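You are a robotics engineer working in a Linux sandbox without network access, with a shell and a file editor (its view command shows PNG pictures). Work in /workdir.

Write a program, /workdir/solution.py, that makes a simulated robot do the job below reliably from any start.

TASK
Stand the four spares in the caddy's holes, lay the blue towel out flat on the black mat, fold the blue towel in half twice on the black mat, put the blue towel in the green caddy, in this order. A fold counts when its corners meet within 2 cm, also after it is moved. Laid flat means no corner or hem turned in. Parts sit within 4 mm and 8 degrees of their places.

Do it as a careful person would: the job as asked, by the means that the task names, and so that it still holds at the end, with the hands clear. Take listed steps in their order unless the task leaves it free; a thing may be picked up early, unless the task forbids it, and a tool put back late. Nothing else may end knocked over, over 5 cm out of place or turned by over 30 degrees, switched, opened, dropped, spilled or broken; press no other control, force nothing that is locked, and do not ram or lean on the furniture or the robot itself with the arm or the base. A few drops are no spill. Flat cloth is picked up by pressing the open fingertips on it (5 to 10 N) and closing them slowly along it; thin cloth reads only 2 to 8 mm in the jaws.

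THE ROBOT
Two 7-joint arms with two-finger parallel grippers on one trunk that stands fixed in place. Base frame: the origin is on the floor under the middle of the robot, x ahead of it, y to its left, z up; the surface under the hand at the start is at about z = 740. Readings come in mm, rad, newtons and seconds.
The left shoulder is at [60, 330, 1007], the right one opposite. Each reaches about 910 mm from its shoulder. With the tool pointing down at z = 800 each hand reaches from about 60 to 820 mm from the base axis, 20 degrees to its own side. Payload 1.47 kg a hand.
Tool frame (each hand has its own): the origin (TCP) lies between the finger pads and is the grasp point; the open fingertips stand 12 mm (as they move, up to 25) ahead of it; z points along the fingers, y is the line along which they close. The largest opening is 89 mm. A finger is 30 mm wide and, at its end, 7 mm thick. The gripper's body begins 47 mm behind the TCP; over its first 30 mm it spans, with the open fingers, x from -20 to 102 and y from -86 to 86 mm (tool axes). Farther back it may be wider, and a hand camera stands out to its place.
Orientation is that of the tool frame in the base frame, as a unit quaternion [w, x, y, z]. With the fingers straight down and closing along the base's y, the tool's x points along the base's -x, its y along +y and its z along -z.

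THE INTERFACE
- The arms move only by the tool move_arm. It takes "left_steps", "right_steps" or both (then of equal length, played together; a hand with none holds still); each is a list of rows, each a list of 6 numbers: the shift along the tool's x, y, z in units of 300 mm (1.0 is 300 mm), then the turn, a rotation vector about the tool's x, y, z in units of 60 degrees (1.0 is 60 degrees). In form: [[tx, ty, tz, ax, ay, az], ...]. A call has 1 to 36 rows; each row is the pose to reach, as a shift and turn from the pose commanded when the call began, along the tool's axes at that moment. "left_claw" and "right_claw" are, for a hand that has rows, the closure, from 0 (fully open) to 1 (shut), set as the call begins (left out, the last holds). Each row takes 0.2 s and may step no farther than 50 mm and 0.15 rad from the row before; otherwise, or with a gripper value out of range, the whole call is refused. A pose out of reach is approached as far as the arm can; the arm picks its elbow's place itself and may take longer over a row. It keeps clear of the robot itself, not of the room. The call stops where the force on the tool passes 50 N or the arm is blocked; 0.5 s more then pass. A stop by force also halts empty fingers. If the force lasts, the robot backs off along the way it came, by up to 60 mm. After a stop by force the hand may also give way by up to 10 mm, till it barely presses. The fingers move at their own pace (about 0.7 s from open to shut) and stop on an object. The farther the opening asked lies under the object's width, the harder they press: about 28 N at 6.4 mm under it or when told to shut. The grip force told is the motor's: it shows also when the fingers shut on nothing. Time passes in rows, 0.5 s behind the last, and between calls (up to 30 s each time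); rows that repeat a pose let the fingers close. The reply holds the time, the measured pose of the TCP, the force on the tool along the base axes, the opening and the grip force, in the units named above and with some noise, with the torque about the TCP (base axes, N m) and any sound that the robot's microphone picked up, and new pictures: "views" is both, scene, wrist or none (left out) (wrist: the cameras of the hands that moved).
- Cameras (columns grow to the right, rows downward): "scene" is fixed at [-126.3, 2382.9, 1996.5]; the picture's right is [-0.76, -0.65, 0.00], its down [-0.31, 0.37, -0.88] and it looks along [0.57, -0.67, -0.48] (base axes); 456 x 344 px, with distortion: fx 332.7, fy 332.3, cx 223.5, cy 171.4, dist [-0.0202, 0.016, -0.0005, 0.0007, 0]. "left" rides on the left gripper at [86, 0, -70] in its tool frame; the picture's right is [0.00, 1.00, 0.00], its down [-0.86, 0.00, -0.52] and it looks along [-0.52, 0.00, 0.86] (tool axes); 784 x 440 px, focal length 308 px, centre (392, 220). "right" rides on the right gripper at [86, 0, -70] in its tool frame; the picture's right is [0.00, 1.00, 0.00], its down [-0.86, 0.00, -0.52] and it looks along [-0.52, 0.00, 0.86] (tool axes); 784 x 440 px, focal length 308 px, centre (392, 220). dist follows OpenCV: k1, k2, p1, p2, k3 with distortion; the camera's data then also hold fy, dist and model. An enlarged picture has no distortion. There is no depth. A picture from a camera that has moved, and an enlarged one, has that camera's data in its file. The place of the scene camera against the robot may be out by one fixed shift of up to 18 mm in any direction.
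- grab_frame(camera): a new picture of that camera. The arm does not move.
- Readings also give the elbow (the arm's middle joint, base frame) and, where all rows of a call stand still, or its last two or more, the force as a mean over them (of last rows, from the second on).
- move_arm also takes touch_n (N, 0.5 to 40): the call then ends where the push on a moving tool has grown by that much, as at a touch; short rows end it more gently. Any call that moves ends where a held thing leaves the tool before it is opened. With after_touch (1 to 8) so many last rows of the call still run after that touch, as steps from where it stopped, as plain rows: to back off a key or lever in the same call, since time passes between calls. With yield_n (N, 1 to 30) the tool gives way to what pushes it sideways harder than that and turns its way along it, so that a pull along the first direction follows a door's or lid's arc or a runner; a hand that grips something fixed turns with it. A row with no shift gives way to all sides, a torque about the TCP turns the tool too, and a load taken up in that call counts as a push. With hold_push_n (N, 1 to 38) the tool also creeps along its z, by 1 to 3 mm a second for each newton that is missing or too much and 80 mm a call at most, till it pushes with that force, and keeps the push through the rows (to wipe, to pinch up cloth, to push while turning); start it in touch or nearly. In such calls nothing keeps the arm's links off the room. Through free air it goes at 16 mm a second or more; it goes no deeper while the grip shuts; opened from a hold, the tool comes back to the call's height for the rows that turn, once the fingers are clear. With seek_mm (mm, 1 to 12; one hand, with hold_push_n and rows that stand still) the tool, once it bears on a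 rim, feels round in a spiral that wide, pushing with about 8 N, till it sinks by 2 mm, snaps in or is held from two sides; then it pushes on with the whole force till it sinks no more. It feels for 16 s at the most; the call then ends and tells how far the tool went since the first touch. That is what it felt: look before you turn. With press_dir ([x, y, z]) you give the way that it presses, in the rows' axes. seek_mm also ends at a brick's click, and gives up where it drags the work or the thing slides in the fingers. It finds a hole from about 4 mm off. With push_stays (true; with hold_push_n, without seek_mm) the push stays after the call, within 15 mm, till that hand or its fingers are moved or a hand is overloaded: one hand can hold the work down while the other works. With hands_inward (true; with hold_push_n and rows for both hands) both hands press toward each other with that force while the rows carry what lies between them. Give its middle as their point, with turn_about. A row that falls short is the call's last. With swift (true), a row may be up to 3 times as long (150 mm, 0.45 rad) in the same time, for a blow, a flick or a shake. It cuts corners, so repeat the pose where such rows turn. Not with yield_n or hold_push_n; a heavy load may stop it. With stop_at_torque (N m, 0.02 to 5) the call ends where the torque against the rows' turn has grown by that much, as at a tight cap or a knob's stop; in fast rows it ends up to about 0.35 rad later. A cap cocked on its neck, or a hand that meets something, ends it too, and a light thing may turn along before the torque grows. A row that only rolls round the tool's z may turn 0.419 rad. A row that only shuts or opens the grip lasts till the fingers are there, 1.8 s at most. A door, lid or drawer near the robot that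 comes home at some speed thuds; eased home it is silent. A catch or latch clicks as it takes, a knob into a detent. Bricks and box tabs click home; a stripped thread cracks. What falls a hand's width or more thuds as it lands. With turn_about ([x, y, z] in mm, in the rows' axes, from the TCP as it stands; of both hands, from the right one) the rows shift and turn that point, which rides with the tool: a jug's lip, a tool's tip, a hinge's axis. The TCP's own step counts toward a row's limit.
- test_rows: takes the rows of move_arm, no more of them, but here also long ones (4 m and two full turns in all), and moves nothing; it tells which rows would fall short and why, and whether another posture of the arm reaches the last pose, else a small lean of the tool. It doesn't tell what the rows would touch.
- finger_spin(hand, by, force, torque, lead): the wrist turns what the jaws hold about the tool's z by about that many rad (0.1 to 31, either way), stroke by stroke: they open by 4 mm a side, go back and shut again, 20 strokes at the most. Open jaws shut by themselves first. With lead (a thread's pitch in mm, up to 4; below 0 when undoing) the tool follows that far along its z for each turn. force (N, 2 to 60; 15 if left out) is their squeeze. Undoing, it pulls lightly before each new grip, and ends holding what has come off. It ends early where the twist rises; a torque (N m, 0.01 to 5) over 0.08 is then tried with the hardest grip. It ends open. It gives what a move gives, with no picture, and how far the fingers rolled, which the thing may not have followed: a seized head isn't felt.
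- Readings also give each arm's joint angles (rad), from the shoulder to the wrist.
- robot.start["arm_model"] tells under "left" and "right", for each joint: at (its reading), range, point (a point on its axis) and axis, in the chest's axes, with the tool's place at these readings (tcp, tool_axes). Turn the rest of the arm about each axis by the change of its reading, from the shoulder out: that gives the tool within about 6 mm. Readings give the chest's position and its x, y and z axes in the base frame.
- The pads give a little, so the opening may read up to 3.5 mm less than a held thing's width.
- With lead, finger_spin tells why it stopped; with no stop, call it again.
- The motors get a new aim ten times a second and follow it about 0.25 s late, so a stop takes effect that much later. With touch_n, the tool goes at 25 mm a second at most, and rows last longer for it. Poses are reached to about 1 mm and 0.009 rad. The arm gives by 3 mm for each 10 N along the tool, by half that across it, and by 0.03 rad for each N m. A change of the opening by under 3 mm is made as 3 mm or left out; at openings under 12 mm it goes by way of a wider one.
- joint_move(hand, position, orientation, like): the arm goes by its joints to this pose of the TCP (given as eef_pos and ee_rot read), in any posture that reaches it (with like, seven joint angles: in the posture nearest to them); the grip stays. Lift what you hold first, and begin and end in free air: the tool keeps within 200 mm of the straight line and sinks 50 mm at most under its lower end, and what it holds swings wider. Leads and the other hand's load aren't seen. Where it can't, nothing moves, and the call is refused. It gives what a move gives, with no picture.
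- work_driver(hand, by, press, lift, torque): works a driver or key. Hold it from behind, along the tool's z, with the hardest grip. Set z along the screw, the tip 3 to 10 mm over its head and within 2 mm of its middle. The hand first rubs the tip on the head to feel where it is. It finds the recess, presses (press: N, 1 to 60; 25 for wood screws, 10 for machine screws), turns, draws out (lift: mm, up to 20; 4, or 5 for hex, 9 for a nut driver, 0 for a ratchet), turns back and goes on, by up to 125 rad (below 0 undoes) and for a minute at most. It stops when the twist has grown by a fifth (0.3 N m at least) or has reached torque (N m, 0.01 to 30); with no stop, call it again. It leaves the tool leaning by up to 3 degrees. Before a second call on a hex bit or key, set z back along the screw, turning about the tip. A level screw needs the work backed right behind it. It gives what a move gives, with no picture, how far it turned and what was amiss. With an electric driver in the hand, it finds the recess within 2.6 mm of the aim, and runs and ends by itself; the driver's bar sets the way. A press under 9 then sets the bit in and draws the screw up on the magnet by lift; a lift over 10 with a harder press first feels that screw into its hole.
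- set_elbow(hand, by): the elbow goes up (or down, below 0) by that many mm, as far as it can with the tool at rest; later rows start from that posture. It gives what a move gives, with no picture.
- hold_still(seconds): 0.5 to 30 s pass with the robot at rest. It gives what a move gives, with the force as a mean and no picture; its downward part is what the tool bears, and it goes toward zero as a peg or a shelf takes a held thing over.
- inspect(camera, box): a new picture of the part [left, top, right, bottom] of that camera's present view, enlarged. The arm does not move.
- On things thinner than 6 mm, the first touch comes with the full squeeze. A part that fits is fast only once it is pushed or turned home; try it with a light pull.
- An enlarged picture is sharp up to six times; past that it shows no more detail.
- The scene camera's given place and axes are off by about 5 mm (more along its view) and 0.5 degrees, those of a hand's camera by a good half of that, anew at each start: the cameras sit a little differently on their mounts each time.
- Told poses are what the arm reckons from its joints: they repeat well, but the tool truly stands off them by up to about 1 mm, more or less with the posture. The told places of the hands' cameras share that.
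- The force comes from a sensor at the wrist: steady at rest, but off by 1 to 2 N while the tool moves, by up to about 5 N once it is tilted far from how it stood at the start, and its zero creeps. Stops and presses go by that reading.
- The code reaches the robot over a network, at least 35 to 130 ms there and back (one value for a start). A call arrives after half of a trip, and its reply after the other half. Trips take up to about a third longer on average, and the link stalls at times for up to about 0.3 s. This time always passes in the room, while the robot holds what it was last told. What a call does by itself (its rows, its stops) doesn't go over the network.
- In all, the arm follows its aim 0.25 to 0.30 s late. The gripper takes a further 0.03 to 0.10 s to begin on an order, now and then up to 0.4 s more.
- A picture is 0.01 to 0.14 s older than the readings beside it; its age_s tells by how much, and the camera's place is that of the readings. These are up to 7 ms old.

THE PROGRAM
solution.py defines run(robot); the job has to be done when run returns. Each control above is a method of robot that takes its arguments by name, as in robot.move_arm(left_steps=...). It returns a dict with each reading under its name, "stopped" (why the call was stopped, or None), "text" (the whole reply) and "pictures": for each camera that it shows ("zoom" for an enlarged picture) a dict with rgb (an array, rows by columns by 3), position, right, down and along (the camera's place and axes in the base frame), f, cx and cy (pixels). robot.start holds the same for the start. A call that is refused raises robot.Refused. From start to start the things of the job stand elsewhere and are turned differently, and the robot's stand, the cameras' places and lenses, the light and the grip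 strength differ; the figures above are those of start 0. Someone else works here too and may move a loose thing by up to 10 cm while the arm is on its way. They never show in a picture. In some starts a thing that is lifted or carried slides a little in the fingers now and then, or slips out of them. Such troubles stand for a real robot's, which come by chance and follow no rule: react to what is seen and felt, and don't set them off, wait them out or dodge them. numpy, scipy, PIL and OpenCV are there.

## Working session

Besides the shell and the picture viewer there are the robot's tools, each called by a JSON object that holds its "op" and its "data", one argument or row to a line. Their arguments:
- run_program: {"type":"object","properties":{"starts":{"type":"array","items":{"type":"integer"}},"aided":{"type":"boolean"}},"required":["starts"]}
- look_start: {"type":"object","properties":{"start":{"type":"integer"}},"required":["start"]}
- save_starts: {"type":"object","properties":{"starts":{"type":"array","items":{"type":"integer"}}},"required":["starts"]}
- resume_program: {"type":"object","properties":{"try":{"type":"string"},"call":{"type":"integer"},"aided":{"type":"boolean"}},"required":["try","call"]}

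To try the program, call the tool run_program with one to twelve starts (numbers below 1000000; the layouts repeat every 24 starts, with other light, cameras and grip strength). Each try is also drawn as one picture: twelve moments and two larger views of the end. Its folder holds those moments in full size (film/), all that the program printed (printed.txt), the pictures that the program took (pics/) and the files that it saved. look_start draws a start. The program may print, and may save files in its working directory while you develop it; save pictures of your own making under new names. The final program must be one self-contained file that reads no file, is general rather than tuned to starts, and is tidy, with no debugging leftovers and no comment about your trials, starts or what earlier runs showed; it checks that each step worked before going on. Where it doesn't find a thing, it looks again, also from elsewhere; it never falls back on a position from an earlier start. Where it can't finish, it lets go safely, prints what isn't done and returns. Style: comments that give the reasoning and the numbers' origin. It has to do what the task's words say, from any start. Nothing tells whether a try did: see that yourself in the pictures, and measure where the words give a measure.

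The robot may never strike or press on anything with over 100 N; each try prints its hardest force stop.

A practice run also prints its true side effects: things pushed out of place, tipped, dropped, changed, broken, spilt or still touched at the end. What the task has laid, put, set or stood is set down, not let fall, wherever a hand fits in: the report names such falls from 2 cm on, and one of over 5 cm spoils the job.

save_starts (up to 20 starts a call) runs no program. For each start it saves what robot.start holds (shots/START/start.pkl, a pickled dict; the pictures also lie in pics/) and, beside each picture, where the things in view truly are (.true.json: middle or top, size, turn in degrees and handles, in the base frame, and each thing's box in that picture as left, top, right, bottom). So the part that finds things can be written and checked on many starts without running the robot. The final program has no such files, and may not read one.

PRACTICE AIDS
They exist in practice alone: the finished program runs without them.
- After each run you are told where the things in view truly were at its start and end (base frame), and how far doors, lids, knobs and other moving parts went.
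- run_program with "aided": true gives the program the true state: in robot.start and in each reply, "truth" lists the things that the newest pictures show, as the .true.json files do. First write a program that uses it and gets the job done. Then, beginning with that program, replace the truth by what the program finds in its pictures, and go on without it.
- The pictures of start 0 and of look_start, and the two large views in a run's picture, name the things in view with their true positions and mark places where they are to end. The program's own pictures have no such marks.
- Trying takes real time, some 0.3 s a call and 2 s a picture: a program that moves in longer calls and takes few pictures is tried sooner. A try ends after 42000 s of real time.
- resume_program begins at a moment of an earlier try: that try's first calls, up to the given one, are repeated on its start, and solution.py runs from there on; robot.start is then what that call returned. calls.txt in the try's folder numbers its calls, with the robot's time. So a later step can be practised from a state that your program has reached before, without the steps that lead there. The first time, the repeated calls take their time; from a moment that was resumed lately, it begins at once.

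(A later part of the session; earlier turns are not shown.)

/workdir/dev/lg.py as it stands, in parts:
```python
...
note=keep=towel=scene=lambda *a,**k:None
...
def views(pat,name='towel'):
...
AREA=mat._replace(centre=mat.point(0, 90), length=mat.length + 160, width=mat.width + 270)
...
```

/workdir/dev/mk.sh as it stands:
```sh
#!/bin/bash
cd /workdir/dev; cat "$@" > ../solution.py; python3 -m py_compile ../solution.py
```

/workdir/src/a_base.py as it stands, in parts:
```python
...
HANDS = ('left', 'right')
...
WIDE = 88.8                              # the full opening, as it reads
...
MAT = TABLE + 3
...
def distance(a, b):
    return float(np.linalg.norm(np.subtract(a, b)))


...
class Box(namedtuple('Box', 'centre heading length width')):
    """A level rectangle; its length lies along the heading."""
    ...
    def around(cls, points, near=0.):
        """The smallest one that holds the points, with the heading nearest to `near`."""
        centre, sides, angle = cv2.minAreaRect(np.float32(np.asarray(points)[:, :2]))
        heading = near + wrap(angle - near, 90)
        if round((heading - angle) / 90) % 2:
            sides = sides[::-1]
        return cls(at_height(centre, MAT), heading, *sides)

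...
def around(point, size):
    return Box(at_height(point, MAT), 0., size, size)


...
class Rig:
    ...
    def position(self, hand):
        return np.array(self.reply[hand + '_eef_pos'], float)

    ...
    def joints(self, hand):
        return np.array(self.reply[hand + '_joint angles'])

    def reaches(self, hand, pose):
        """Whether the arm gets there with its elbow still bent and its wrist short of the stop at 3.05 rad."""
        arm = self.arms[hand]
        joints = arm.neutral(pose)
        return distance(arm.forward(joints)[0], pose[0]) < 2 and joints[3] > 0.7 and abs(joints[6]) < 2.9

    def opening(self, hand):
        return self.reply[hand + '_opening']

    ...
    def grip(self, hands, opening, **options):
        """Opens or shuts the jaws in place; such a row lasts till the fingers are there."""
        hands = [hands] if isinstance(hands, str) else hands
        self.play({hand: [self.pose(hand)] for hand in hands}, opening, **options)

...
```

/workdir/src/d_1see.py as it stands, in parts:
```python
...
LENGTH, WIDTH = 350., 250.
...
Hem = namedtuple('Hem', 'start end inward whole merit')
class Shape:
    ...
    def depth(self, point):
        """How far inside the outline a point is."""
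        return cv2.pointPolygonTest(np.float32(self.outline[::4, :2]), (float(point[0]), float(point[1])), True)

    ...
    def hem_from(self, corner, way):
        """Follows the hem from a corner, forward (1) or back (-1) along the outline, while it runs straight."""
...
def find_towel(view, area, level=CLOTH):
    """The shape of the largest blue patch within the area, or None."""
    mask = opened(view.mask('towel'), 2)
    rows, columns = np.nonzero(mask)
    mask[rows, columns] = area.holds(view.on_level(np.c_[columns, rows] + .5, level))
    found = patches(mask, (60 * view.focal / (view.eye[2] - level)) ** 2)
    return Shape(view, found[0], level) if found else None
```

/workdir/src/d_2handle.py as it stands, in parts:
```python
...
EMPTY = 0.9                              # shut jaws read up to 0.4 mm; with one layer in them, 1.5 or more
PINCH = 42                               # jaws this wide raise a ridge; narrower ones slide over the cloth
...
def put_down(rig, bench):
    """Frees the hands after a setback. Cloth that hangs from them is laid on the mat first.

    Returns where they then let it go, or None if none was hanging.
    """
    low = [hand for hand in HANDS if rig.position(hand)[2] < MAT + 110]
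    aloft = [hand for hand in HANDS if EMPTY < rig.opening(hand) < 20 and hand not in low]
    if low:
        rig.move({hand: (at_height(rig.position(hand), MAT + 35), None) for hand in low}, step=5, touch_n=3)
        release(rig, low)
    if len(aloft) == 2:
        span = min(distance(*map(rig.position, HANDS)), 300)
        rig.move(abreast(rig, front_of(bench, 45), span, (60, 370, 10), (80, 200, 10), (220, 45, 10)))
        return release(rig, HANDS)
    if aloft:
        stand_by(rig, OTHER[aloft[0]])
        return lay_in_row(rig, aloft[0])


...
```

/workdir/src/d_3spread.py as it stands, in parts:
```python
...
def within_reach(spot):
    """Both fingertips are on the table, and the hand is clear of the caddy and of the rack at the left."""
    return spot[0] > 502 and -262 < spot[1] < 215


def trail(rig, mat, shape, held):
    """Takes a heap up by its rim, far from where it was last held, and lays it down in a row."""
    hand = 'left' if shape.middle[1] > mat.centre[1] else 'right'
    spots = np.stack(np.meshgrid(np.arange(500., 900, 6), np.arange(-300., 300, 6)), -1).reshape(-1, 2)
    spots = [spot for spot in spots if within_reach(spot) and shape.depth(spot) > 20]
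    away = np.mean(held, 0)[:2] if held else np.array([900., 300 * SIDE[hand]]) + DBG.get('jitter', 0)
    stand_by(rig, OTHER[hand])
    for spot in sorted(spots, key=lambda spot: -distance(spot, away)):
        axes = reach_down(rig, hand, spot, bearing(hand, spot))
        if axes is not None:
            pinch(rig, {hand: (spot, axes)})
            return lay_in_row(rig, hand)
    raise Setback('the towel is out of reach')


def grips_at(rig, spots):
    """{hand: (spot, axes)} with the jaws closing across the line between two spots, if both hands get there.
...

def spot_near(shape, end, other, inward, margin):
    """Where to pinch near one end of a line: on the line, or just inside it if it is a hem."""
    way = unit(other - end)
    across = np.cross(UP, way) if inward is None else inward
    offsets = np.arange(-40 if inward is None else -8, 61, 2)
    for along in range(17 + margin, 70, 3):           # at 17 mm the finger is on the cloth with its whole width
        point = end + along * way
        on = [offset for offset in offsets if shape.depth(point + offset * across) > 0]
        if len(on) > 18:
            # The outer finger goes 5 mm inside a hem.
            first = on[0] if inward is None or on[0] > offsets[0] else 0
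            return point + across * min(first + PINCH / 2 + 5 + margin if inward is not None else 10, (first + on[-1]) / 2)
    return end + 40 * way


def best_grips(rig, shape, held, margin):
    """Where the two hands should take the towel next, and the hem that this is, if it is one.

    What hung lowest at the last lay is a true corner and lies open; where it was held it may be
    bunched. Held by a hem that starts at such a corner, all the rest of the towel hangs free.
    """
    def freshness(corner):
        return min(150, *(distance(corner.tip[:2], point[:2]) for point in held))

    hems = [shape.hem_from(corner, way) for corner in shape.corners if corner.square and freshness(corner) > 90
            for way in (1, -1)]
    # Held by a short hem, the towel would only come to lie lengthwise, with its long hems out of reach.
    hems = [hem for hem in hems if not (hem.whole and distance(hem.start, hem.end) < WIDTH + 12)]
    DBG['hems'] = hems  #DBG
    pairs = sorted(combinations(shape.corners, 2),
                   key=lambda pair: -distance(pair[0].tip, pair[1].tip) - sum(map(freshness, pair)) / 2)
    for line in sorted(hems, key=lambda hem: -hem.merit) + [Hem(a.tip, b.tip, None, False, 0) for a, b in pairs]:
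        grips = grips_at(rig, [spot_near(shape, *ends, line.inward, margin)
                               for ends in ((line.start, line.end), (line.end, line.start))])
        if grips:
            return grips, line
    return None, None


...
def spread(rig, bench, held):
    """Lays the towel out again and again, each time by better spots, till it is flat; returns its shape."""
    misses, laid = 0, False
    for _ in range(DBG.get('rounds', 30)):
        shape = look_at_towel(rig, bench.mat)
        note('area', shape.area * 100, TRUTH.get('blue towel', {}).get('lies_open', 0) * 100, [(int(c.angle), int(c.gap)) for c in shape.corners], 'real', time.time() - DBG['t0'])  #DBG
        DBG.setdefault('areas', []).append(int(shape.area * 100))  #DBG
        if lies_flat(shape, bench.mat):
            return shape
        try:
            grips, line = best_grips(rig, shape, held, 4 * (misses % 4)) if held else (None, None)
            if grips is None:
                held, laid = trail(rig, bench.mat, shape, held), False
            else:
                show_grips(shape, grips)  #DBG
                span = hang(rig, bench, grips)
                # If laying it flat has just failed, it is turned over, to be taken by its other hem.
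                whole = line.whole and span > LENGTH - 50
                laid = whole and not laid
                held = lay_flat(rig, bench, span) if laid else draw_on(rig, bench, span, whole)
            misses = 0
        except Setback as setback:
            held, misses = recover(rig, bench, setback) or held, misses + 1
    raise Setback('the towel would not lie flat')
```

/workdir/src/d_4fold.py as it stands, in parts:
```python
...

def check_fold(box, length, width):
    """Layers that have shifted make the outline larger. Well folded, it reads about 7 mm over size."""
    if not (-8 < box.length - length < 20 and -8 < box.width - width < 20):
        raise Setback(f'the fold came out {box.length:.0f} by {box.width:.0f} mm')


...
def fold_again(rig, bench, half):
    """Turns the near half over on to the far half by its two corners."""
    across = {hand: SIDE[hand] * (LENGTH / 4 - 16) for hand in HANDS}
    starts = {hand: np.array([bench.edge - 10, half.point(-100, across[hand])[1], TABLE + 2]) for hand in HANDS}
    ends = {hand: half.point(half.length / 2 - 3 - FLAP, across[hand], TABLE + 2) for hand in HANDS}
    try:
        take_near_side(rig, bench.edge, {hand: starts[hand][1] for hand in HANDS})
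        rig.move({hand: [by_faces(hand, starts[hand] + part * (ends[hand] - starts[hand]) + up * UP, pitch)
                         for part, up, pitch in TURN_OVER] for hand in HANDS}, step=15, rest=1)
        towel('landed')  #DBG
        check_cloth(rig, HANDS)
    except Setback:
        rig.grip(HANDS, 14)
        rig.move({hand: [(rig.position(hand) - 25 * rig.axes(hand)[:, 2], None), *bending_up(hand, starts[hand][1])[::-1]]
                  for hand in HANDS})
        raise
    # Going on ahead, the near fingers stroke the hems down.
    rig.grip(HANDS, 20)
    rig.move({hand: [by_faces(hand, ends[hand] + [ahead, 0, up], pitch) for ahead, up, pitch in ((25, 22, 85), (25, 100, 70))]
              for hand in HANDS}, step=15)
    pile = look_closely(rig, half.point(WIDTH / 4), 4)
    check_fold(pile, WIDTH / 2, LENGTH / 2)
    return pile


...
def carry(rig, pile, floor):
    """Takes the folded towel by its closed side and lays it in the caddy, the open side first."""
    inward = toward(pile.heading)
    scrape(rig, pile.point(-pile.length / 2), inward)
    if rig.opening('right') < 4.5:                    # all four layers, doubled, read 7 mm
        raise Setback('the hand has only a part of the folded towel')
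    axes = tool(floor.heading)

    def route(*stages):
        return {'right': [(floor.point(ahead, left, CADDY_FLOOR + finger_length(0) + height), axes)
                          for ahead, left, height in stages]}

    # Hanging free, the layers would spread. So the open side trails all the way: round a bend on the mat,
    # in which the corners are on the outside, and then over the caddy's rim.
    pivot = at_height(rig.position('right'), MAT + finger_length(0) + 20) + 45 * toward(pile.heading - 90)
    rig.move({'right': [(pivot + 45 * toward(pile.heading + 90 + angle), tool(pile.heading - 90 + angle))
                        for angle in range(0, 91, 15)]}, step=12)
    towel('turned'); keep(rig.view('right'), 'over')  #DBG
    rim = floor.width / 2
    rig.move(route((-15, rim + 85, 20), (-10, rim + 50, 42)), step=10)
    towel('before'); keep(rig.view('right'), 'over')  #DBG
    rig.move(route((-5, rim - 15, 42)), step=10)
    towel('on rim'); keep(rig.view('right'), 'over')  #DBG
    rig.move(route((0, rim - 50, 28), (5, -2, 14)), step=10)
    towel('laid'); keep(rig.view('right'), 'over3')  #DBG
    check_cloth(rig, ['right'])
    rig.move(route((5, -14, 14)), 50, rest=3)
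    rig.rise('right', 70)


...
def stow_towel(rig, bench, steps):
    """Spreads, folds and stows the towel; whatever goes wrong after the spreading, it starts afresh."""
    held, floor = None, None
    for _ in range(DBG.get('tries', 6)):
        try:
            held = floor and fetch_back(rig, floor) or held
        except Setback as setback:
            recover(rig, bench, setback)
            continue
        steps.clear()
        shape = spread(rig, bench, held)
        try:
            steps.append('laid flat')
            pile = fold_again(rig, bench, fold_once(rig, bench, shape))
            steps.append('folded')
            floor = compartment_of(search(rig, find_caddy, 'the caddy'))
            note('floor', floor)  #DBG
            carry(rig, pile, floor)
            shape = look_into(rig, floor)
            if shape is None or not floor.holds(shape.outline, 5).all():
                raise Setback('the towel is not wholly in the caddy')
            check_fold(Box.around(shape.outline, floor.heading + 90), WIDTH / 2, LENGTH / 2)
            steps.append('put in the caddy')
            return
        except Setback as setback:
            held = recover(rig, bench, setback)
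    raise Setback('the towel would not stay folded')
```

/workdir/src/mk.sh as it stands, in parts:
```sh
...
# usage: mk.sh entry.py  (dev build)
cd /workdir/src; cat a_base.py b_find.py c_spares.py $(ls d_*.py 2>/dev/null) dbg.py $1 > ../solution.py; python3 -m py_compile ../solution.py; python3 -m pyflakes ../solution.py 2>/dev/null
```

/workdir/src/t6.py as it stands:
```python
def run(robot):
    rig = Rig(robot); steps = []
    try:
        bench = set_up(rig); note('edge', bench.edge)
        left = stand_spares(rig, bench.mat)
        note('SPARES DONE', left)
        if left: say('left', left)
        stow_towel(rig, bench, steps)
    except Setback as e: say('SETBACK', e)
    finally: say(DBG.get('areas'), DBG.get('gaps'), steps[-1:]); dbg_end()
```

```bash
cd /workdir/src && python3 - <<'P'
import re
def sub(f, a, b):
    s = open(f).read(); assert s.count(a) == 1, (f, a, s.count(a)); open(f, 'w').write(s.replace(a, b))
sub('a_base.py', "abs(joints[6]) < 2.9", "abs(joints[6]) < 2.75")
sub('d_2handle.py', '''    Returns where they then let it go, or None if none was hanging.
    """
    low = [hand for hand in HANDS if rig.position(hand)[2] < MAT + 110]
    aloft = [hand for hand in HANDS if EMPTY < rig.opening(hand) < 20 and hand not in low]
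''', '''    Shut jaws count as holding whatever they read, as a thread's breadth of hem is enough to drag
    the towel off the table. Returns where they let it go, or None if none was hanging.
    """
    low = [hand for hand in HANDS if rig.position(hand)[2] < MAT + 110]
    aloft = [hand for hand in HANDS if rig.opening(hand) < 20 and hand not in low]
''')
sub('d_2handle.py', "span, (60, 370, 10), (80, 200, 10), (220, 45, 10)))", "span, (110, 370, 10), (110, 230, 10), (230, 45, 10)))")
sub('d_4fold.py', '''                  for hand in HANDS})
        raise
''', '''                  for hand in HANDS})
        rig.grip(HANDS, WIDE)
        raise
''')
sub('d_4fold.py', "    if not (-8 < box.length - length < 20 and -8 < box.width - width < 20):", "    if not (-short < box.length - length < 20 and -short < box.width - width < 20):")
sub('d_4fold.py', "def check_fold(box, length, width):", "def check_fold(box, length, width, short=8):")
sub('d_4fold.py', "check_fold(Box.around(shape.outline, floor.heading + 90), WIDTH / 2, LENGTH / 2)", "# The pinch leaves a ridge, which takes up about 10 mm.\n            check_fold(Box.around(shape.outline, floor.heading + 90), WIDTH / 2, LENGTH / 2, 20)")
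sub('d_4fold.py', "# all four layers, doubled, read 7 mm", "# four layers read 6.4 to 7.6 mm")

sub('d_3spread.py', "def trail(rig, mat, shape, held):", "def trail(rig, mat, shape, held, margin):")
sub('d_3spread.py', "within_reach(spot) and shape.depth(spot) > 20]", "within_reach(spot) and shape.depth(spot) > 20 + margin]")
sub('d_3spread.py', '''    for along in range(17 + margin, 70, 3):           # at 17 mm the finger is on the cloth with its whole width
        point = end + along * way
''', '''    for along in range(17 + margin + extra, 100, 3):  # at 17 mm the finger is on the cloth with its whole width
        point = end + along * way
''')
sub('d_3spread.py', '''            return point + across * min(first + PINCH / 2 + 5 + margin if inward is not None else 10, (first + on[-1]) / 2)
    return end + 40 * way
''', '''            spot = point + across * min(first + PINCH / 2 + 5 + margin if inward is not None else 10, (first + on[-1]) / 2)
            if within_reach(spot):
                return spot
    return end + 40 * way
''')
sub('d_3spread.py', "def spot_near(shape, end, other, inward, margin):", "def spot_near(shape, end, other, inward, margin, extra):")
sub('d_3spread.py', '''    pairs = sorted(combinations(shape.corners, 2),
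                   key=lambda pair: -distance(pair[0].tip, pair[1].tip) - sum(map(freshness, pair)) / 2)
    for line in sorted(hems, key=lambda hem: -hem.merit) + [Hem(a.tip, b.tip, None, False, 0) for a, b in pairs]:
        grips = grips_at(rig, [spot_near(shape, *ends, line.inward, margin)
''', '''    pairs = sorted((pair for pair in combinations(shape.corners, 2) if max(map(freshness, pair)) > 90),
                   key=lambda pair: -distance(pair[0].tip, pair[1].tip) - sum(map(freshness, pair)) / 2)
    for line in sorted(hems, key=lambda hem: -hem.merit) + [Hem(a.tip, b.tip, None, False, 0) for a, b in pairs]:
        # A long hem that is too short has a side turned in, which a pinch at its very end would clamp.
        extra = 38 * (line.whole and distance(line.start, line.end) < LENGTH - 14)
        note('line', line.whole, distance(line.start, line.end), extra)  #DBG
        grips = grips_at(rig, [spot_near(shape, *ends, line.inward, margin, extra)
''')
sub('d_3spread.py', '''    misses, laid = 0, False
    for _ in range(DBG.get('rounds', 30)):
''', '''    misses, lays, laid = 0, 0, False
    for _ in range(DBG.get('rounds', 40)):
''')
sub('d_3spread.py', '''            grips, line = best_grips(rig, shape, held, 4 * (misses % 4)) if held else (None, None)
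            if grips is None:
                held, laid = trail(rig, bench.mat, shape, held), False
            else:
''', '''            # Cloth keeps its creases, so the same fault may come back each time; then it is bunched up anew.
            margin, afresh = 4 * (misses % 4), not held or misses > 3 or lays > 11
            grips, line = (None, None) if afresh else best_grips(rig, shape, held, margin)
            if grips is None:
                held, lays, laid = trail(rig, bench.mat, shape, held, margin), 0, False
            else:
                lays += 1
''')
P
./mk.sh t6.py; cd ../dev; python3 - <<'P'
from lg import *
import collections
# lengths of whole hems in logged views against truth
for name,v,tr in views('071_'):
    s=find_towel(v,AREA)
    if s is None: continue
    hs=[s.hem_from(c,w) for c in s.corners if c.square for w in (1,-1)]
    L=sorted({int(distance(h.start,h.end)) for h in hs if h.whole and distance(h.start,h.end)>262 and (h.start[0]+h.end[0])/2<600})
    if L and s.area>.8: print(name,int(s.area*100),L,end=' | ')
P
```

```text
071.0/8 95 [354] | 071.0/10 103 [351] | 071.0/11 88 [352] | 071.0/13 104 [350] | 071.0/24 103 [355] | 071.1/11 82 [343] | 071.1/12 104 [351] | 071.2/11 105 [352] | 071.20/27 83 [325] | 071.20/29 84 [324] | 071.20/31 92 [325] | 071.20/32 84 [314] | 071.20/33 82 [322] | 071.20/35 93 [328] | 071.20/36 82 [313] | 071.20/38 86 [328] | 071.20/40 92 [350] | 071.20/42 105 [350] | 071.20/43 94 [351] | 071.20/46 91 [354] | 071.20/48 105 [350] | 071.20/49 94 [355] | 071.20/50 80 [348] | 071.20/51 106 [353] | 071.20/52 94 [355] | 071.20/54 105 [352] | 071.21/19 103 [353] | 071.23/13 105 [354] | 071.3/11 81 [323] | 071.3/13 95 [327] | 071.3/14 92 [320] | 071.3/15 82 [322] | 071.3/16 81 [324] | 071.3/17 84 [323] | 071.3/18 83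 [324] | 071.3/19 84 [317] | 071.3/20 83 [318] | 071.3/21 84 [319] | 071.3/22 84 [323] | 071.3/23 84 [320] | 071.3/24 84 [322] | 071.3/25 83 [323] | 071.3/26 83 [321] | 071.3/27 81 [322] | 071.3/28 84 [323] | 071.3/29 85 [325] | 071.3/30 84 [320] | 071.3/31 82 [326] | 071.3/32 85 [324] | 071.3/33 85 [323] | 071.3/34 83 [323] | 071.3/36 101 [352] | 071.3/37 95 [342] | 071.3/38 86 [342] | 071.4/12 80 [301] | 071.4/13 81 [302] | 071.4/14 81 [321] | 071.4/15 80 [321] | 071.4/16 81 [322] | 071.4/20 80 [350] | 071.4/22 105 [349] | 071.4/23 93 [353] | 071.4/25 106 [353] | 071.4/31 92 [347] | 071.4/32 93 [339] | 071.4/33 92 [343] | 071.4/34 91 [350] | 071.4/35 89 [345] | 071.4/36 91 [348] | 071.4/37 88 [348] | 071.4/39 80 [347] | 071.4/41 105 [343] | 071.4/42 85 [356] | 071.4/44 104 [356] | 071.4/46 84 [347] | 071.4/47 81 [356] | 071.4/49 102 [358] | 071.4/50 89 [358] | 071.4/53 86 [348] | 071.4/54 87 [349] | 071.4/56 82 [342] | 071.4/57 80 [348] | 071.4/60 87 [348] | 071.4/61 86 [350] | 071.5/12 91 [336] | 071.5/13 91 [345] | 071.5/15 101 [354] | 071.5/16 88 [351] | 071.5/17 85 [342] | 071.5/21 82 [346] | 071.5/23 81 [345] | 071.5/25 103 [357] | 071.5/26 86 [352] | 071.5/31 86 [348] | 071.5/34 83 [351] | 071.5/38 102 [342] | 071.6/12 99 [355] | 071.6/14 103 [356] | 071.6/15 91 [355] | 071.6/17 104 [357] | 071.6/21 97 [353] | 071.6/22 91 [358] | 071.6/24 104 [356] | 
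```

{"op": "run_program", "data": {
  "starts": [24,25,26,27,28,29,30,31,32,33,34,35],
  "aided": true
}}

```text
start 24: the program ran to its end; ended at 1273 s after 678 calls; force stops 0; side effects: none; picture: runs/090_start24/film.png
truly, at the start (base frame, mm): grease pot middle [671.0, -43.0, 770.0], turned -97.0 degrees; oil phial middle [623.0, -106.0, 785.0], turned -69.0 degrees; plug carton middle [727.0, -104.0, 780.0], turned -80.0 degrees; tube spanner middle [583.0, -192.0, 778.0], turned -89.0 degrees; blue towel middle [727.0, 218.0, 759.0], its own corners [[699.0, 221.0, 741.0], [672.0, 152.0, 765.0], [665.0, 182.0, 772.0], [830.0, 277.0, 741.0]], 23% lying open; black mat top [690.0, -85.0, 743.0], turned -90.0 degrees; green caddy top [648.0, -405.0, 744.0], turned -90.0 degrees
truly, at the end (base frame, mm): grease pot middle [796.0, -341.0, 771.0], turned -118.0 degrees; oil phial middle [795.0, -391.0, 786.0], turned -79.0 degrees; plug carton middle [796.0, -434.0, 781.0], turned -90.0 degrees; tube spanner middle [796.0, -474.0, 779.0], turned -119.0 degrees; blue towel middle [649.0, -371.0, 753.0], its own corners [[566.0, -337.0, 763.0], [574.0, -319.0, 778.0], [564.0, -318.0, 780.0], [568.0, -340.0, 761.0]], 23% lying open; black mat top [690.0, -85.0, 743.0], turned -90.0 degrees; green caddy top [648.0, -405.0, 744.0], turned -90.0 degrees; green caddy middle [675.0, -405.0, 757.0], turned -90.0 degrees
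Trying again: the left hand did not reach [581. 119. 881.].
Trying again: a move was stopped (stopped in row 1 (left hand): the held thing left the tool; the commanded pose is now the measured one).
Trying again: the right hand has no cloth in it.
1273 [24, 29, 29, 54, 75, 87, 84, 80, 74, 83, 82, 84, 83, 84, 31, 50, 79, 100, 93, 44, 57, 101, 104, 89, 104] ['fold1 7/6', 'fold2 22/16', 'in 29/22'] ['put in the caddy']
1273 real 3408.3

start 25: the program ran to its end; ended at 609 s after 347 calls; force stops 0; side effects: none; picture: runs/090_start25/film.png
truly, at the start (base frame, mm): grease pot middle [620.0, -47.0, 770.0], turned -89.0 degrees; oil phial middle [707.0, -102.0, 785.0], turned -69.0 degrees; plug carton middle [709.0, -173.0, 780.0], turned -66.0 degrees; tube spanner middle [586.0, -175.0, 778.0], turned -71.0 degrees; blue towel middle [727.0, 218.0, 759.0], its own corners [[699.0, 221.0, 741.0], [672.0, 152.0, 765.0], [665.0, 182.0, 772.0], [830.0, 277.0, 741.0]], 23% lying open; black mat top [690.0, -85.0, 743.0], turned -90.0 degrees; green caddy top [648.0, -405.0, 744.0], turned -90.0 degrees
truly, at the end (base frame, mm): grease pot middle [796.0, -340.0, 771.0], turned -100.0 degrees; oil phial middle [795.0, -390.0, 786.0], turned -79.0 degrees; plug carton middle [796.0, -434.0, 781.0], turned -90.0 degrees; tube spanner middle [796.0, -474.0, 779.0], turned -101.0 degrees; blue towel middle [648.0, -393.0, 753.0], its own corners [[567.0, -336.0, 754.0], [572.0, -333.0, 756.0], [569.0, -336.0, 758.0], [573.0, -335.0, 745.0]], 21% lying open; black mat top [690.0, -85.0, 743.0], turned -90.0 degrees; green caddy top [648.0, -405.0, 744.0], turned -90.0 degrees; green caddy middle [675.0, -405.0, 757.0], turned -90.0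 degrees
609 [24, 30, 56, 47, 46, 89, 104, 93, 105] ['fold1 15/8', 'fold2 19/8', 'in 13/6'] ['put in the caddy']
609 real 1587.2

start 26: the program ran to its end; ended at 820 s after 447 calls; force stops 0; side effects: none; picture: runs/090_start26/film.png
truly, at the start (base frame, mm): grease pot middle [667.0, 8.0, 770.0], turned -114.0 degrees; oil phial middle [695.0, -90.0, 785.0], turned -99.0 degrees; plug carton middle [683.0, -198.0, 780.0], turned -113.0 degrees; tube spanner middle [627.0, -121.0, 778.0], turned -95.0 degrees; blue towel middle [727.0, 218.0, 759.0], its own corners [[699.0, 221.0, 741.0], [672.0, 152.0, 765.0], [665.0, 182.0, 772.0], [830.0, 277.0, 741.0]], 23% lying open; black mat top [690.0, -85.0, 743.0], turned -90.0 degrees; green caddy top [648.0, -405.0, 744.0], turned -90.0 degrees
truly, at the end (base frame, mm): grease pot middle [795.0, -340.0, 771.0], turned -124.0 degrees; oil phial middle [796.0, -391.0, 786.0], turned -110.0 degrees; plug carton middle [795.0, -433.0, 781.0], turned -90.0 degrees; tube spanner middle [795.0, -475.0, 779.0], turned -125.0 degrees; blue towel middle [650.0, -391.0, 753.0], its own corners [[568.0, -333.0, 749.0], [565.0, -336.0, 749.0], [566.0, -335.0, 745.0], [568.0, -343.0, 752.0]], 23% lying open; black mat top [690.0, -85.0, 743.0], turned -90.0 degrees; green caddy top [648.0, -405.0, 744.0], turned -90.0 degrees; green caddy middle [675.0, -405.0, 757.0], turned -90.0 degrees
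Trying again: a move was stopped (stopped in row 1 (left hand): the held thing left the tool; the commanded pose is now the measured one).
Trying again: the left hand did not reach [677.  12. 877.].
Trying again: the left hand did not reach [677.  35. 877.].
Trying again: the left hand did not reach [672.   7. 877.].
820 [24, 41, 69, 68, 68, 68, 68, 46, 56, 76, 79, 85, 105, 93, 104] ['fold1 11/4', 'fold2 12/10', 'in 10/10'] ['put in the caddy']
820 real 2114.7

start 27: the program ran to its end; ended at 554 s after 314 calls; force stops 0; side effects: none; picture: runs/090_start27/film.png
truly, at the start (base frame, mm): grease pot middle [676.0, -16.0, 770.0], turned -111.0 degrees; oil phial middle [718.0, -226.0, 785.0], turned -101.0 degrees; plug carton middle [743.0, -152.0, 780.0], turned -83.0 degrees; tube spanner middle [608.0, -121.0, 778.0], turned -63.0 degrees; blue towel middle [727.0, 218.0, 759.0], its own corners [[699.0, 221.0, 741.0], [672.0, 152.0, 765.0], [665.0, 182.0, 772.0], [830.0, 277.0, 741.0]], 23% lying open; black mat top [690.0, -85.0, 743.0], turned -90.0 degrees; green caddy top [648.0, -405.0, 744.0], turned -90.0 degrees; green caddy middle [675.0, -405.0, 757.0], turned -90.0 degrees
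truly, at the end (base frame, mm): grease pot middle [796.0, -342.0, 771.0], turned -135.0 degrees; oil phial middle [795.0, -390.0, 786.0], turned -101.0 degrees; plug carton middle [795.0, -434.0, 781.0], turned -90.0 degrees; tube spanner middle [795.0, -475.0, 779.0], turned -93.0 degrees; blue towel middle [650.0, -388.0, 753.0], its own corners [[570.0, -328.0, 753.0], [568.0, -328.0, 750.0], [569.0, -325.0, 745.0], [576.0, -332.0, 763.0]], 22% lying open; black mat top [690.0, -85.0, 743.0], turned -90.0 degrees; green caddy top [648.0, -405.0, 744.0], turned -90.0 degrees; green caddy middle [675.0, -405.0, 757.0], turned -90.0 degrees
Trying again: the grease pot is not between the fingers.
Trying again: the plug carton did not go into its hole.
553 [24, 32, 54, 73, 88, 104] ['fold1 11/7', 'fold2 19/12', 'in 20/9'] ['put in the caddy']
553 real 1299.4

start 28: the program ran to its end; ended at 558 s after 310 calls; force stops 0; side effects: none; picture: runs/090_start28/film.png
truly, at the start (base frame, mm): grease pot middle [662.0, -25.0, 770.0], turned -92.0 degrees; oil phial middle [657.0, -200.0, 785.0], turned -98.0 degrees; plug carton middle [725.0, -171.0, 780.0], turned -102.0 degrees; tube spanner middle [599.0, -175.0, 778.0], turned -108.0 degrees; blue towel middle [727.0, 218.0, 759.0], its own corners [[699.0, 221.0, 741.0], [672.0, 152.0, 765.0], [665.0, 182.0, 772.0], [830.0, 277.0, 741.0]], 23% lying open; green caddy top [648.0, -405.0, 744.0], turned -90.0 degrees; green caddy middle [675.0, -405.0, 757.0], turned -90.0 degrees
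truly, at the end (base frame, mm): grease pot middle [795.0, -340.0, 771.0], turned -124.0 degrees; oil phial middle [795.0, -390.0, 786.0], turned -108.0 degrees; plug carton middle [796.0, -433.0, 781.0], turned -90.0 degrees; tube spanner middle [795.0, -474.0, 779.0], turned -139.0 degrees; blue towel middle [653.0, -390.0, 753.0], its own corners [[572.0, -327.0, 748.0], [573.0, -336.0, 754.0], [571.0, -337.0, 757.0], [576.0, -326.0, 746.0]], 23% lying open; black mat top [690.0, -85.0, 743.0], turned -90.0 degrees; green caddy top [648.0, -405.0, 744.0], turned -90.0 degrees; green caddy middle [675.0, -405.0, 757.0], turned -90.0 degrees
Trying again: the grease pot is not between the fingers.
558 [24, 28, 45, 74, 53, 84, 104] ['fold1 8/7', 'fold2 10/6', 'in 16/12'] ['put in the caddy']
558 real 1389.3

start 29: the program ran to its end; ended at 514 s after 287 calls; force stops 0; side effects: none; picture: runs/090_start29/film.png
truly, at the start (base frame, mm): grease pot middle [641.0, -32.0, 770.0], turned -106.0 degrees; oil phial middle [735.0, -223.0, 785.0], turned -78.0 degrees; plug carton middle [659.0, -211.0, 780.0], turned -124.0 degrees; tube spanner middle [610.0, -180.0, 778.0], turned -96.0 degrees; blue towel middle [727.0, 218.0, 759.0], its own corners [[699.0, 221.0, 741.0], [672.0, 152.0, 765.0], [665.0, 182.0, 772.0], [830.0, 277.0, 741.0]], 23% lying open; black mat top [690.0, -85.0, 743.0], turned -90.0 degrees; green caddy top [648.0, -405.0, 744.0], turned -90.0 degrees; green caddy middle [675.0, -405.0, 757.0], turned -90.0 degrees
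truly, at the end (base frame, mm): grease pot middle [794.0, -342.0, 771.0], turned -115.0 degrees; oil phial middle [795.0, -392.0, 786.0], turned -79.0 degrees; plug carton middle [795.0, -434.0, 781.0], turned -90.0 degrees; tube spanner middle [794.0, -475.0, 779.0], turned -128.0 degrees; blue towel middle [644.0, -392.0, 753.0], its own corners [[558.0, -334.0, 750.0], [567.0, -338.0, 751.0], [570.0, -336.0, 758.0], [562.0, -329.0, 749.0]], 22% lying open; black mat top [690.0, -85.0, 743.0], turned -90.0 degrees; green caddy top [647.0, -406.0, 744.0], turned -90.0 degrees; green caddy middle [674.0, -406.0, 757.0], turned -90.0 degrees
Trying again: the plug carton did not go into its hole.
514 [24, 32, 38, 78, 104] ['fold1 16/5', 'fold2 17/12', 'in 14/12'] ['put in the caddy']
514 real 1194.0

start 30: the program ran to its end; ended at 660 s after 369 calls; force stops 0; side effects: none; picture: runs/090_start30/film.png
truly, at the start (base frame, mm): grease pot middle [555.0, -72.0, 770.0], turned -118.0 degrees; oil phial middle [700.0, -113.0, 785.0], turned -92.0 degrees; plug carton middle [671.0, -229.0, 780.0], turned -71.0 degrees; tube spanner middle [614.0, -135.0, 778.0], turned -111.0 degrees; blue towel middle [727.0, 218.0, 759.0], its own corners [[699.0, 221.0, 741.0], [672.0, 152.0, 765.0], [665.0, 182.0, 772.0], [830.0, 277.0, 741.0]], 23% lying open; black mat top [690.0, -85.0, 743.0], turned -90.0 degrees; green caddy top [648.0, -405.0, 744.0], turned -90.0 degrees
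truly, at the end (base frame, mm): grease pot middle [796.0, -341.0, 771.0], turned -126.0 degrees; oil phial middle [795.0, -391.0, 786.0], turned -102.0 degrees; plug carton middle [796.0, -434.0, 781.0], turned -90.0 degrees; tube spanner middle [794.0, -474.0, 779.0], turned -141.0 degrees; blue towel middle [646.0, -380.0, 753.0], its own corners [[569.0, -321.0, 757.0], [570.0, -320.0, 755.0], [578.0, -325.0, 777.0], [572.0, -332.0, 755.0]], 23% lying open; black mat top [690.0, -85.0, 743.0], turned -90.0 degrees; green caddy top [648.0, -405.0, 744.0], turned -90.0 degrees; green caddy middle [675.0, -405.0, 757.0], turned -90.0 degrees
660 [24, 30, 59, 50, 47, 41, 31, 51, 81, 104] ['fold1 9/8', 'fold2 19/13', 'in 23/12'] ['put in the caddy']
660 real 1819.2

start 31: the program ran to its end; ended at 880 s after 455 calls; force stops 0; side effects: none; picture: runs/090_start31/film.png
truly, at the start (base frame, mm): grease pot middle [581.0, -98.0, 770.0], turned -98.0 degrees; oil phial middle [753.0, -174.0, 785.0], turned -130.0 degrees; plug carton middle [671.0, -171.0, 780.0], turned -115.0 degrees; tube spanner middle [697.0, -227.0, 778.0], turned -89.0 degrees; blue towel middle [727.0, 218.0, 759.0], its own corners [[699.0, 221.0, 741.0], [672.0, 152.0, 765.0], [665.0, 182.0, 772.0], [830.0, 277.0, 741.0]], 23% lying open; black mat top [690.0, -85.0, 743.0], turned -90.0 degrees; green caddy top [648.0, -405.0, 744.0], turned -90.0 degrees; green caddy middle [675.0, -405.0, 757.0], turned -90.0 degrees
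truly, at the end (base frame, mm): grease pot middle [795.0, -342.0, 771.0], turned -108.0 degrees; oil phial middle [796.0, -391.0, 786.0], turned -140.0 degrees; plug carton middle [796.0, -433.0, 781.0], turned -90.0 degrees; tube spanner middle [796.0, -474.0, 779.0], turned -120.0 degrees; blue towel middle [647.0, -390.0, 753.0], its own corners [[562.0, -331.0, 750.0], [558.0, -351.0, 755.0], [568.0, -343.0, 757.0], [564.0, -331.0, 745.0]], 22% lying open; black mat top [690.0, -85.0, 743.0], turned -90.0 degrees; green caddy top [648.0, -405.0, 744.0], turned -90.0 degrees; green caddy middle [675.0, -405.0, 757.0], turned -90.0 degrees
Trying again: the left hand did not reach [ 589.  135. 1113.].
Trying again: the left hand has no cloth in it.
880 [24, 28, 48, 59, 55, 26, 30, 56, 72, 56, 80, 81, 87, 104] ['fold1 26/21', 'fold2 23/20', 'in 23/20'] ['put in the caddy']
880 real 2523.2

start 32: the program ran to its end; ended at 740 s after 407 calls; force stops 0; side effects: none; picture: runs/090_start32/film.png
truly, at the start (base frame, mm): grease pot middle [600.0, -59.0, 770.0], turned -120.0 degrees; oil phial middle [727.0, -76.0, 785.0], turned -116.0 degrees; plug carton middle [649.0, -213.0, 780.0], turned -61.0 degrees; tube spanner middle [727.0, -166.0, 778.0], turned -106.0 degrees; blue towel middle [727.0, 218.0, 759.0], its own corners [[699.0, 221.0, 741.0], [672.0, 152.0, 765.0], [665.0, 182.0, 772.0], [830.0, 277.0, 741.0]], 23% lying open; black mat top [690.0, -85.0, 743.0], turned -90.0 degrees; green caddy top [648.0, -405.0, 744.0], turned -90.0 degrees
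truly, at the end (base frame, mm): grease pot middle [795.0, -340.0, 771.0], turned -127.0 degrees; oil phial middle [795.0, -392.0, 786.0], turned -126.0 degrees; plug carton middle [796.0, -434.0, 781.0], turned -90.0 degrees; tube spanner middle [795.0, -475.0, 779.0], turned -135.0 degrees; blue towel middle [656.0, -391.0, 754.0], its own corners [[582.0, -329.0, 746.0], [576.0, -343.0, 762.0], [577.0, -324.0, 752.0], [567.0, -347.0, 748.0]], 22% lying open; black mat top [690.0, -85.0, 743.0], turned -90.0 degrees; green caddy top [648.0, -405.0, 744.0], turned -90.0 degrees; green caddy middle [675.0, -405.0, 757.0], turned -90.0 degrees
Trying again: the grease pot is not between the fingers.
Trying again: the left hand did not reach [558.  81. 881.].
Trying again: the left hand did not reach [562.  78. 881.].
Trying again: the left hand did not reach [574.  95. 881.].
Trying again: the left hand did not reach [568.  73. 881.].
740 [24, 27, 27, 27, 27, 27, 37, 40, 77, 87, 90, 105, 93, 106] ['fold1 14/13', 'fold2 27/27', 'in 25/25'] ['put in the caddy']
740 real 1789.7

start 33: the program ran to its end; ended at 261 s after 149 calls; force stops 0; side effects: shop towel is still touched; picture: runs/090_start33/film.png
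truly, at the start (base frame, mm): grease pot middle [625.0, -60.0, 770.0], turned -82.0 degrees; oil phial middle [658.0, -211.0, 785.0], turned -69.0 degrees; plug carton middle [749.0, -152.0, 780.0], turned -126.0 degrees; tube spanner middle [579.0, -140.0, 778.0], turned -103.0 degrees; blue towel middle [727.0, 218.0, 759.0], its own corners [[699.0, 221.0, 741.0], [672.0, 152.0, 765.0], [665.0, 182.0, 772.0], [830.0, 277.0, 741.0]], 23% lying open; black mat top [690.0, -85.0, 743.0], turned -90.0 degrees; green caddy top [648.0, -405.0, 744.0], turned -90.0 degrees; green caddy middle [675.0, -405.0, 757.0], turned -90.0 degrees
truly, at the end (base frame, mm): grease pot middle [792.0, -341.0, 771.0], turned -98.0 degrees; oil phial middle [793.0, -390.0, 786.0], turned -80.0 degrees; plug carton middle [793.0, -434.0, 781.0], turned -180.0 degrees; tube spanner middle [793.0, -475.0, 779.0], turned -128.0 degrees; blue towel middle [467.0, 167.0, 823.0], its own corners [[454.0, 134.0, 995.0], [391.0, 184.0, 831.0], [536.0, 60.0, 744.0], [398.0, 160.0, 689.0]], 14% lying open; black mat top [690.0, -85.0, 743.0], turned -90.0 degrees; green caddy top [646.0, -405.0, 744.0], turned -90.0 degrees
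Trying again: the left hand did not reach [ 589.   56. 1113.].
Trying again: the left hand did not reach [709.  29. 788.].
Trying again: the left hand did not reach [709.  30. 788.].
Trying again: the left hand did not reach [709.  30. 788.].
261 SETBACK the left arm was stopped (stopped (right hand): the held thing left the tool; the commanded pose is now the measured one)
261 [24, 32, 35] None []
261 real 522.1

start 34: the program ran to its end; ended at 672 s after 364 calls; force stops 0; side effects: none; picture: runs/090_start34/film.png
truly, at the start (base frame, mm): grease pot middle [580.0, -43.0, 770.0], turned -114.0 degrees; oil phial middle [715.0, -149.0, 785.0], turned -63.0 degrees; plug carton middle [651.0, -173.0, 780.0], turned -59.0 degrees; tube spanner middle [736.0, -233.0, 778.0], turned -70.0 degrees; blue towel middle [727.0, 218.0, 759.0], its own corners [[699.0, 221.0, 741.0], [672.0, 152.0, 765.0], [665.0, 182.0, 772.0], [830.0, 277.0, 741.0]], 23% lying open; black mat top [690.0, -85.0, 743.0], turned -90.0 degrees; green caddy top [648.0, -405.0, 744.0], turned -90.0 degrees; green caddy middle [675.0, -405.0, 757.0], turned -90.0 degrees
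truly, at the end (base frame, mm): grease pot middle [795.0, -340.0, 771.0], turned -125.0 degrees; oil phial middle [795.0, -391.0, 786.0], turned -74.0 degrees; plug carton middle [795.0, -435.0, 781.0], turned -90.0 degrees; tube spanner middle [794.0, -474.0, 779.0], turned -96.0 degrees; blue towel middle [651.0, -384.0, 753.0], its own corners [[589.0, -316.0, 755.0], [564.0, -344.0, 750.0], [565.0, -327.0, 749.0], [567.0, -327.0, 748.0]], 23% lying open; black mat top [690.0, -85.0, 743.0], turned -90.0 degrees; green caddy top [647.0, -405.0, 744.0], turned -90.0 degrees; green caddy middle [674.0, -405.0, 757.0], turned -90.0 degrees
Trying again: a move was stopped (stopped in row 3 (right hand): the held thing left the tool; the commanded pose is now the measured one).
Trying again: the left hand has no cloth in it.
672 [24, 32, 21, 35, 83, 104, 91, 105] ['fold1 20/20', 'fold2 19/18', 'in 37/37'] ['put in the caddy']
672 real 1476.1

start 35: the program ran to its end; ended at 683 s after 380 calls; force stops 0; side effects: none; picture: runs/090_start35/film.png
truly, at the start (base frame, mm): grease pot middle [678.0, -50.0, 770.0], turned -74.0 degrees; oil phial middle [619.0, -136.0, 785.0], turned -127.0 degrees; plug carton middle [670.0, -190.0, 780.0], turned -69.0 degrees; tube spanner middle [716.0, -227.0, 778.0], turned -114.0 degrees; blue towel middle [727.0, 218.0, 759.0], its own corners [[699.0, 221.0, 741.0], [672.0, 152.0, 765.0], [665.0, 182.0, 772.0], [830.0, 277.0, 741.0]], 23% lying open; black mat top [690.0, -85.0, 743.0], turned -90.0 degrees; green caddy top [648.0, -405.0, 744.0], turned -90.0 degrees; green caddy middle [675.0, -405.0, 757.0], turned -90.0 degrees
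truly, at the end (base frame, mm): grease pot middle [793.0, -343.0, 771.0], turned -79.0 degrees; oil phial middle [793.0, -391.0, 786.0], turned -137.0 degrees; plug carton middle [793.0, -435.0, 781.0], turned -90.0 degrees; tube spanner middle [794.0, -476.0, 779.0], turned -113.0 degrees; blue towel middle [646.0, -398.0, 754.0], its own corners [[560.0, -345.0, 753.0], [569.0, -347.0, 746.0], [564.0, -348.0, 750.0], [563.0, -344.0, 752.0]], 21% lying open; black mat top [690.0, -85.0, 743.0], turned -90.0 degrees; green caddy top [646.0, -406.0, 744.0], turned -90.0 degrees; green caddy middle [673.0, -406.0, 757.0], turned -90.0 degrees
Trying again: the plug carton did not go into its hole.
Trying again: the left hand has no cloth in it.
683 [24, 33, 57, 21, 25, 75, 61, 93, 104] ['fold1 10/6', 'fold2 8/6', 'in 11/9'] ['put in the caddy']
683 real 1750.8
```

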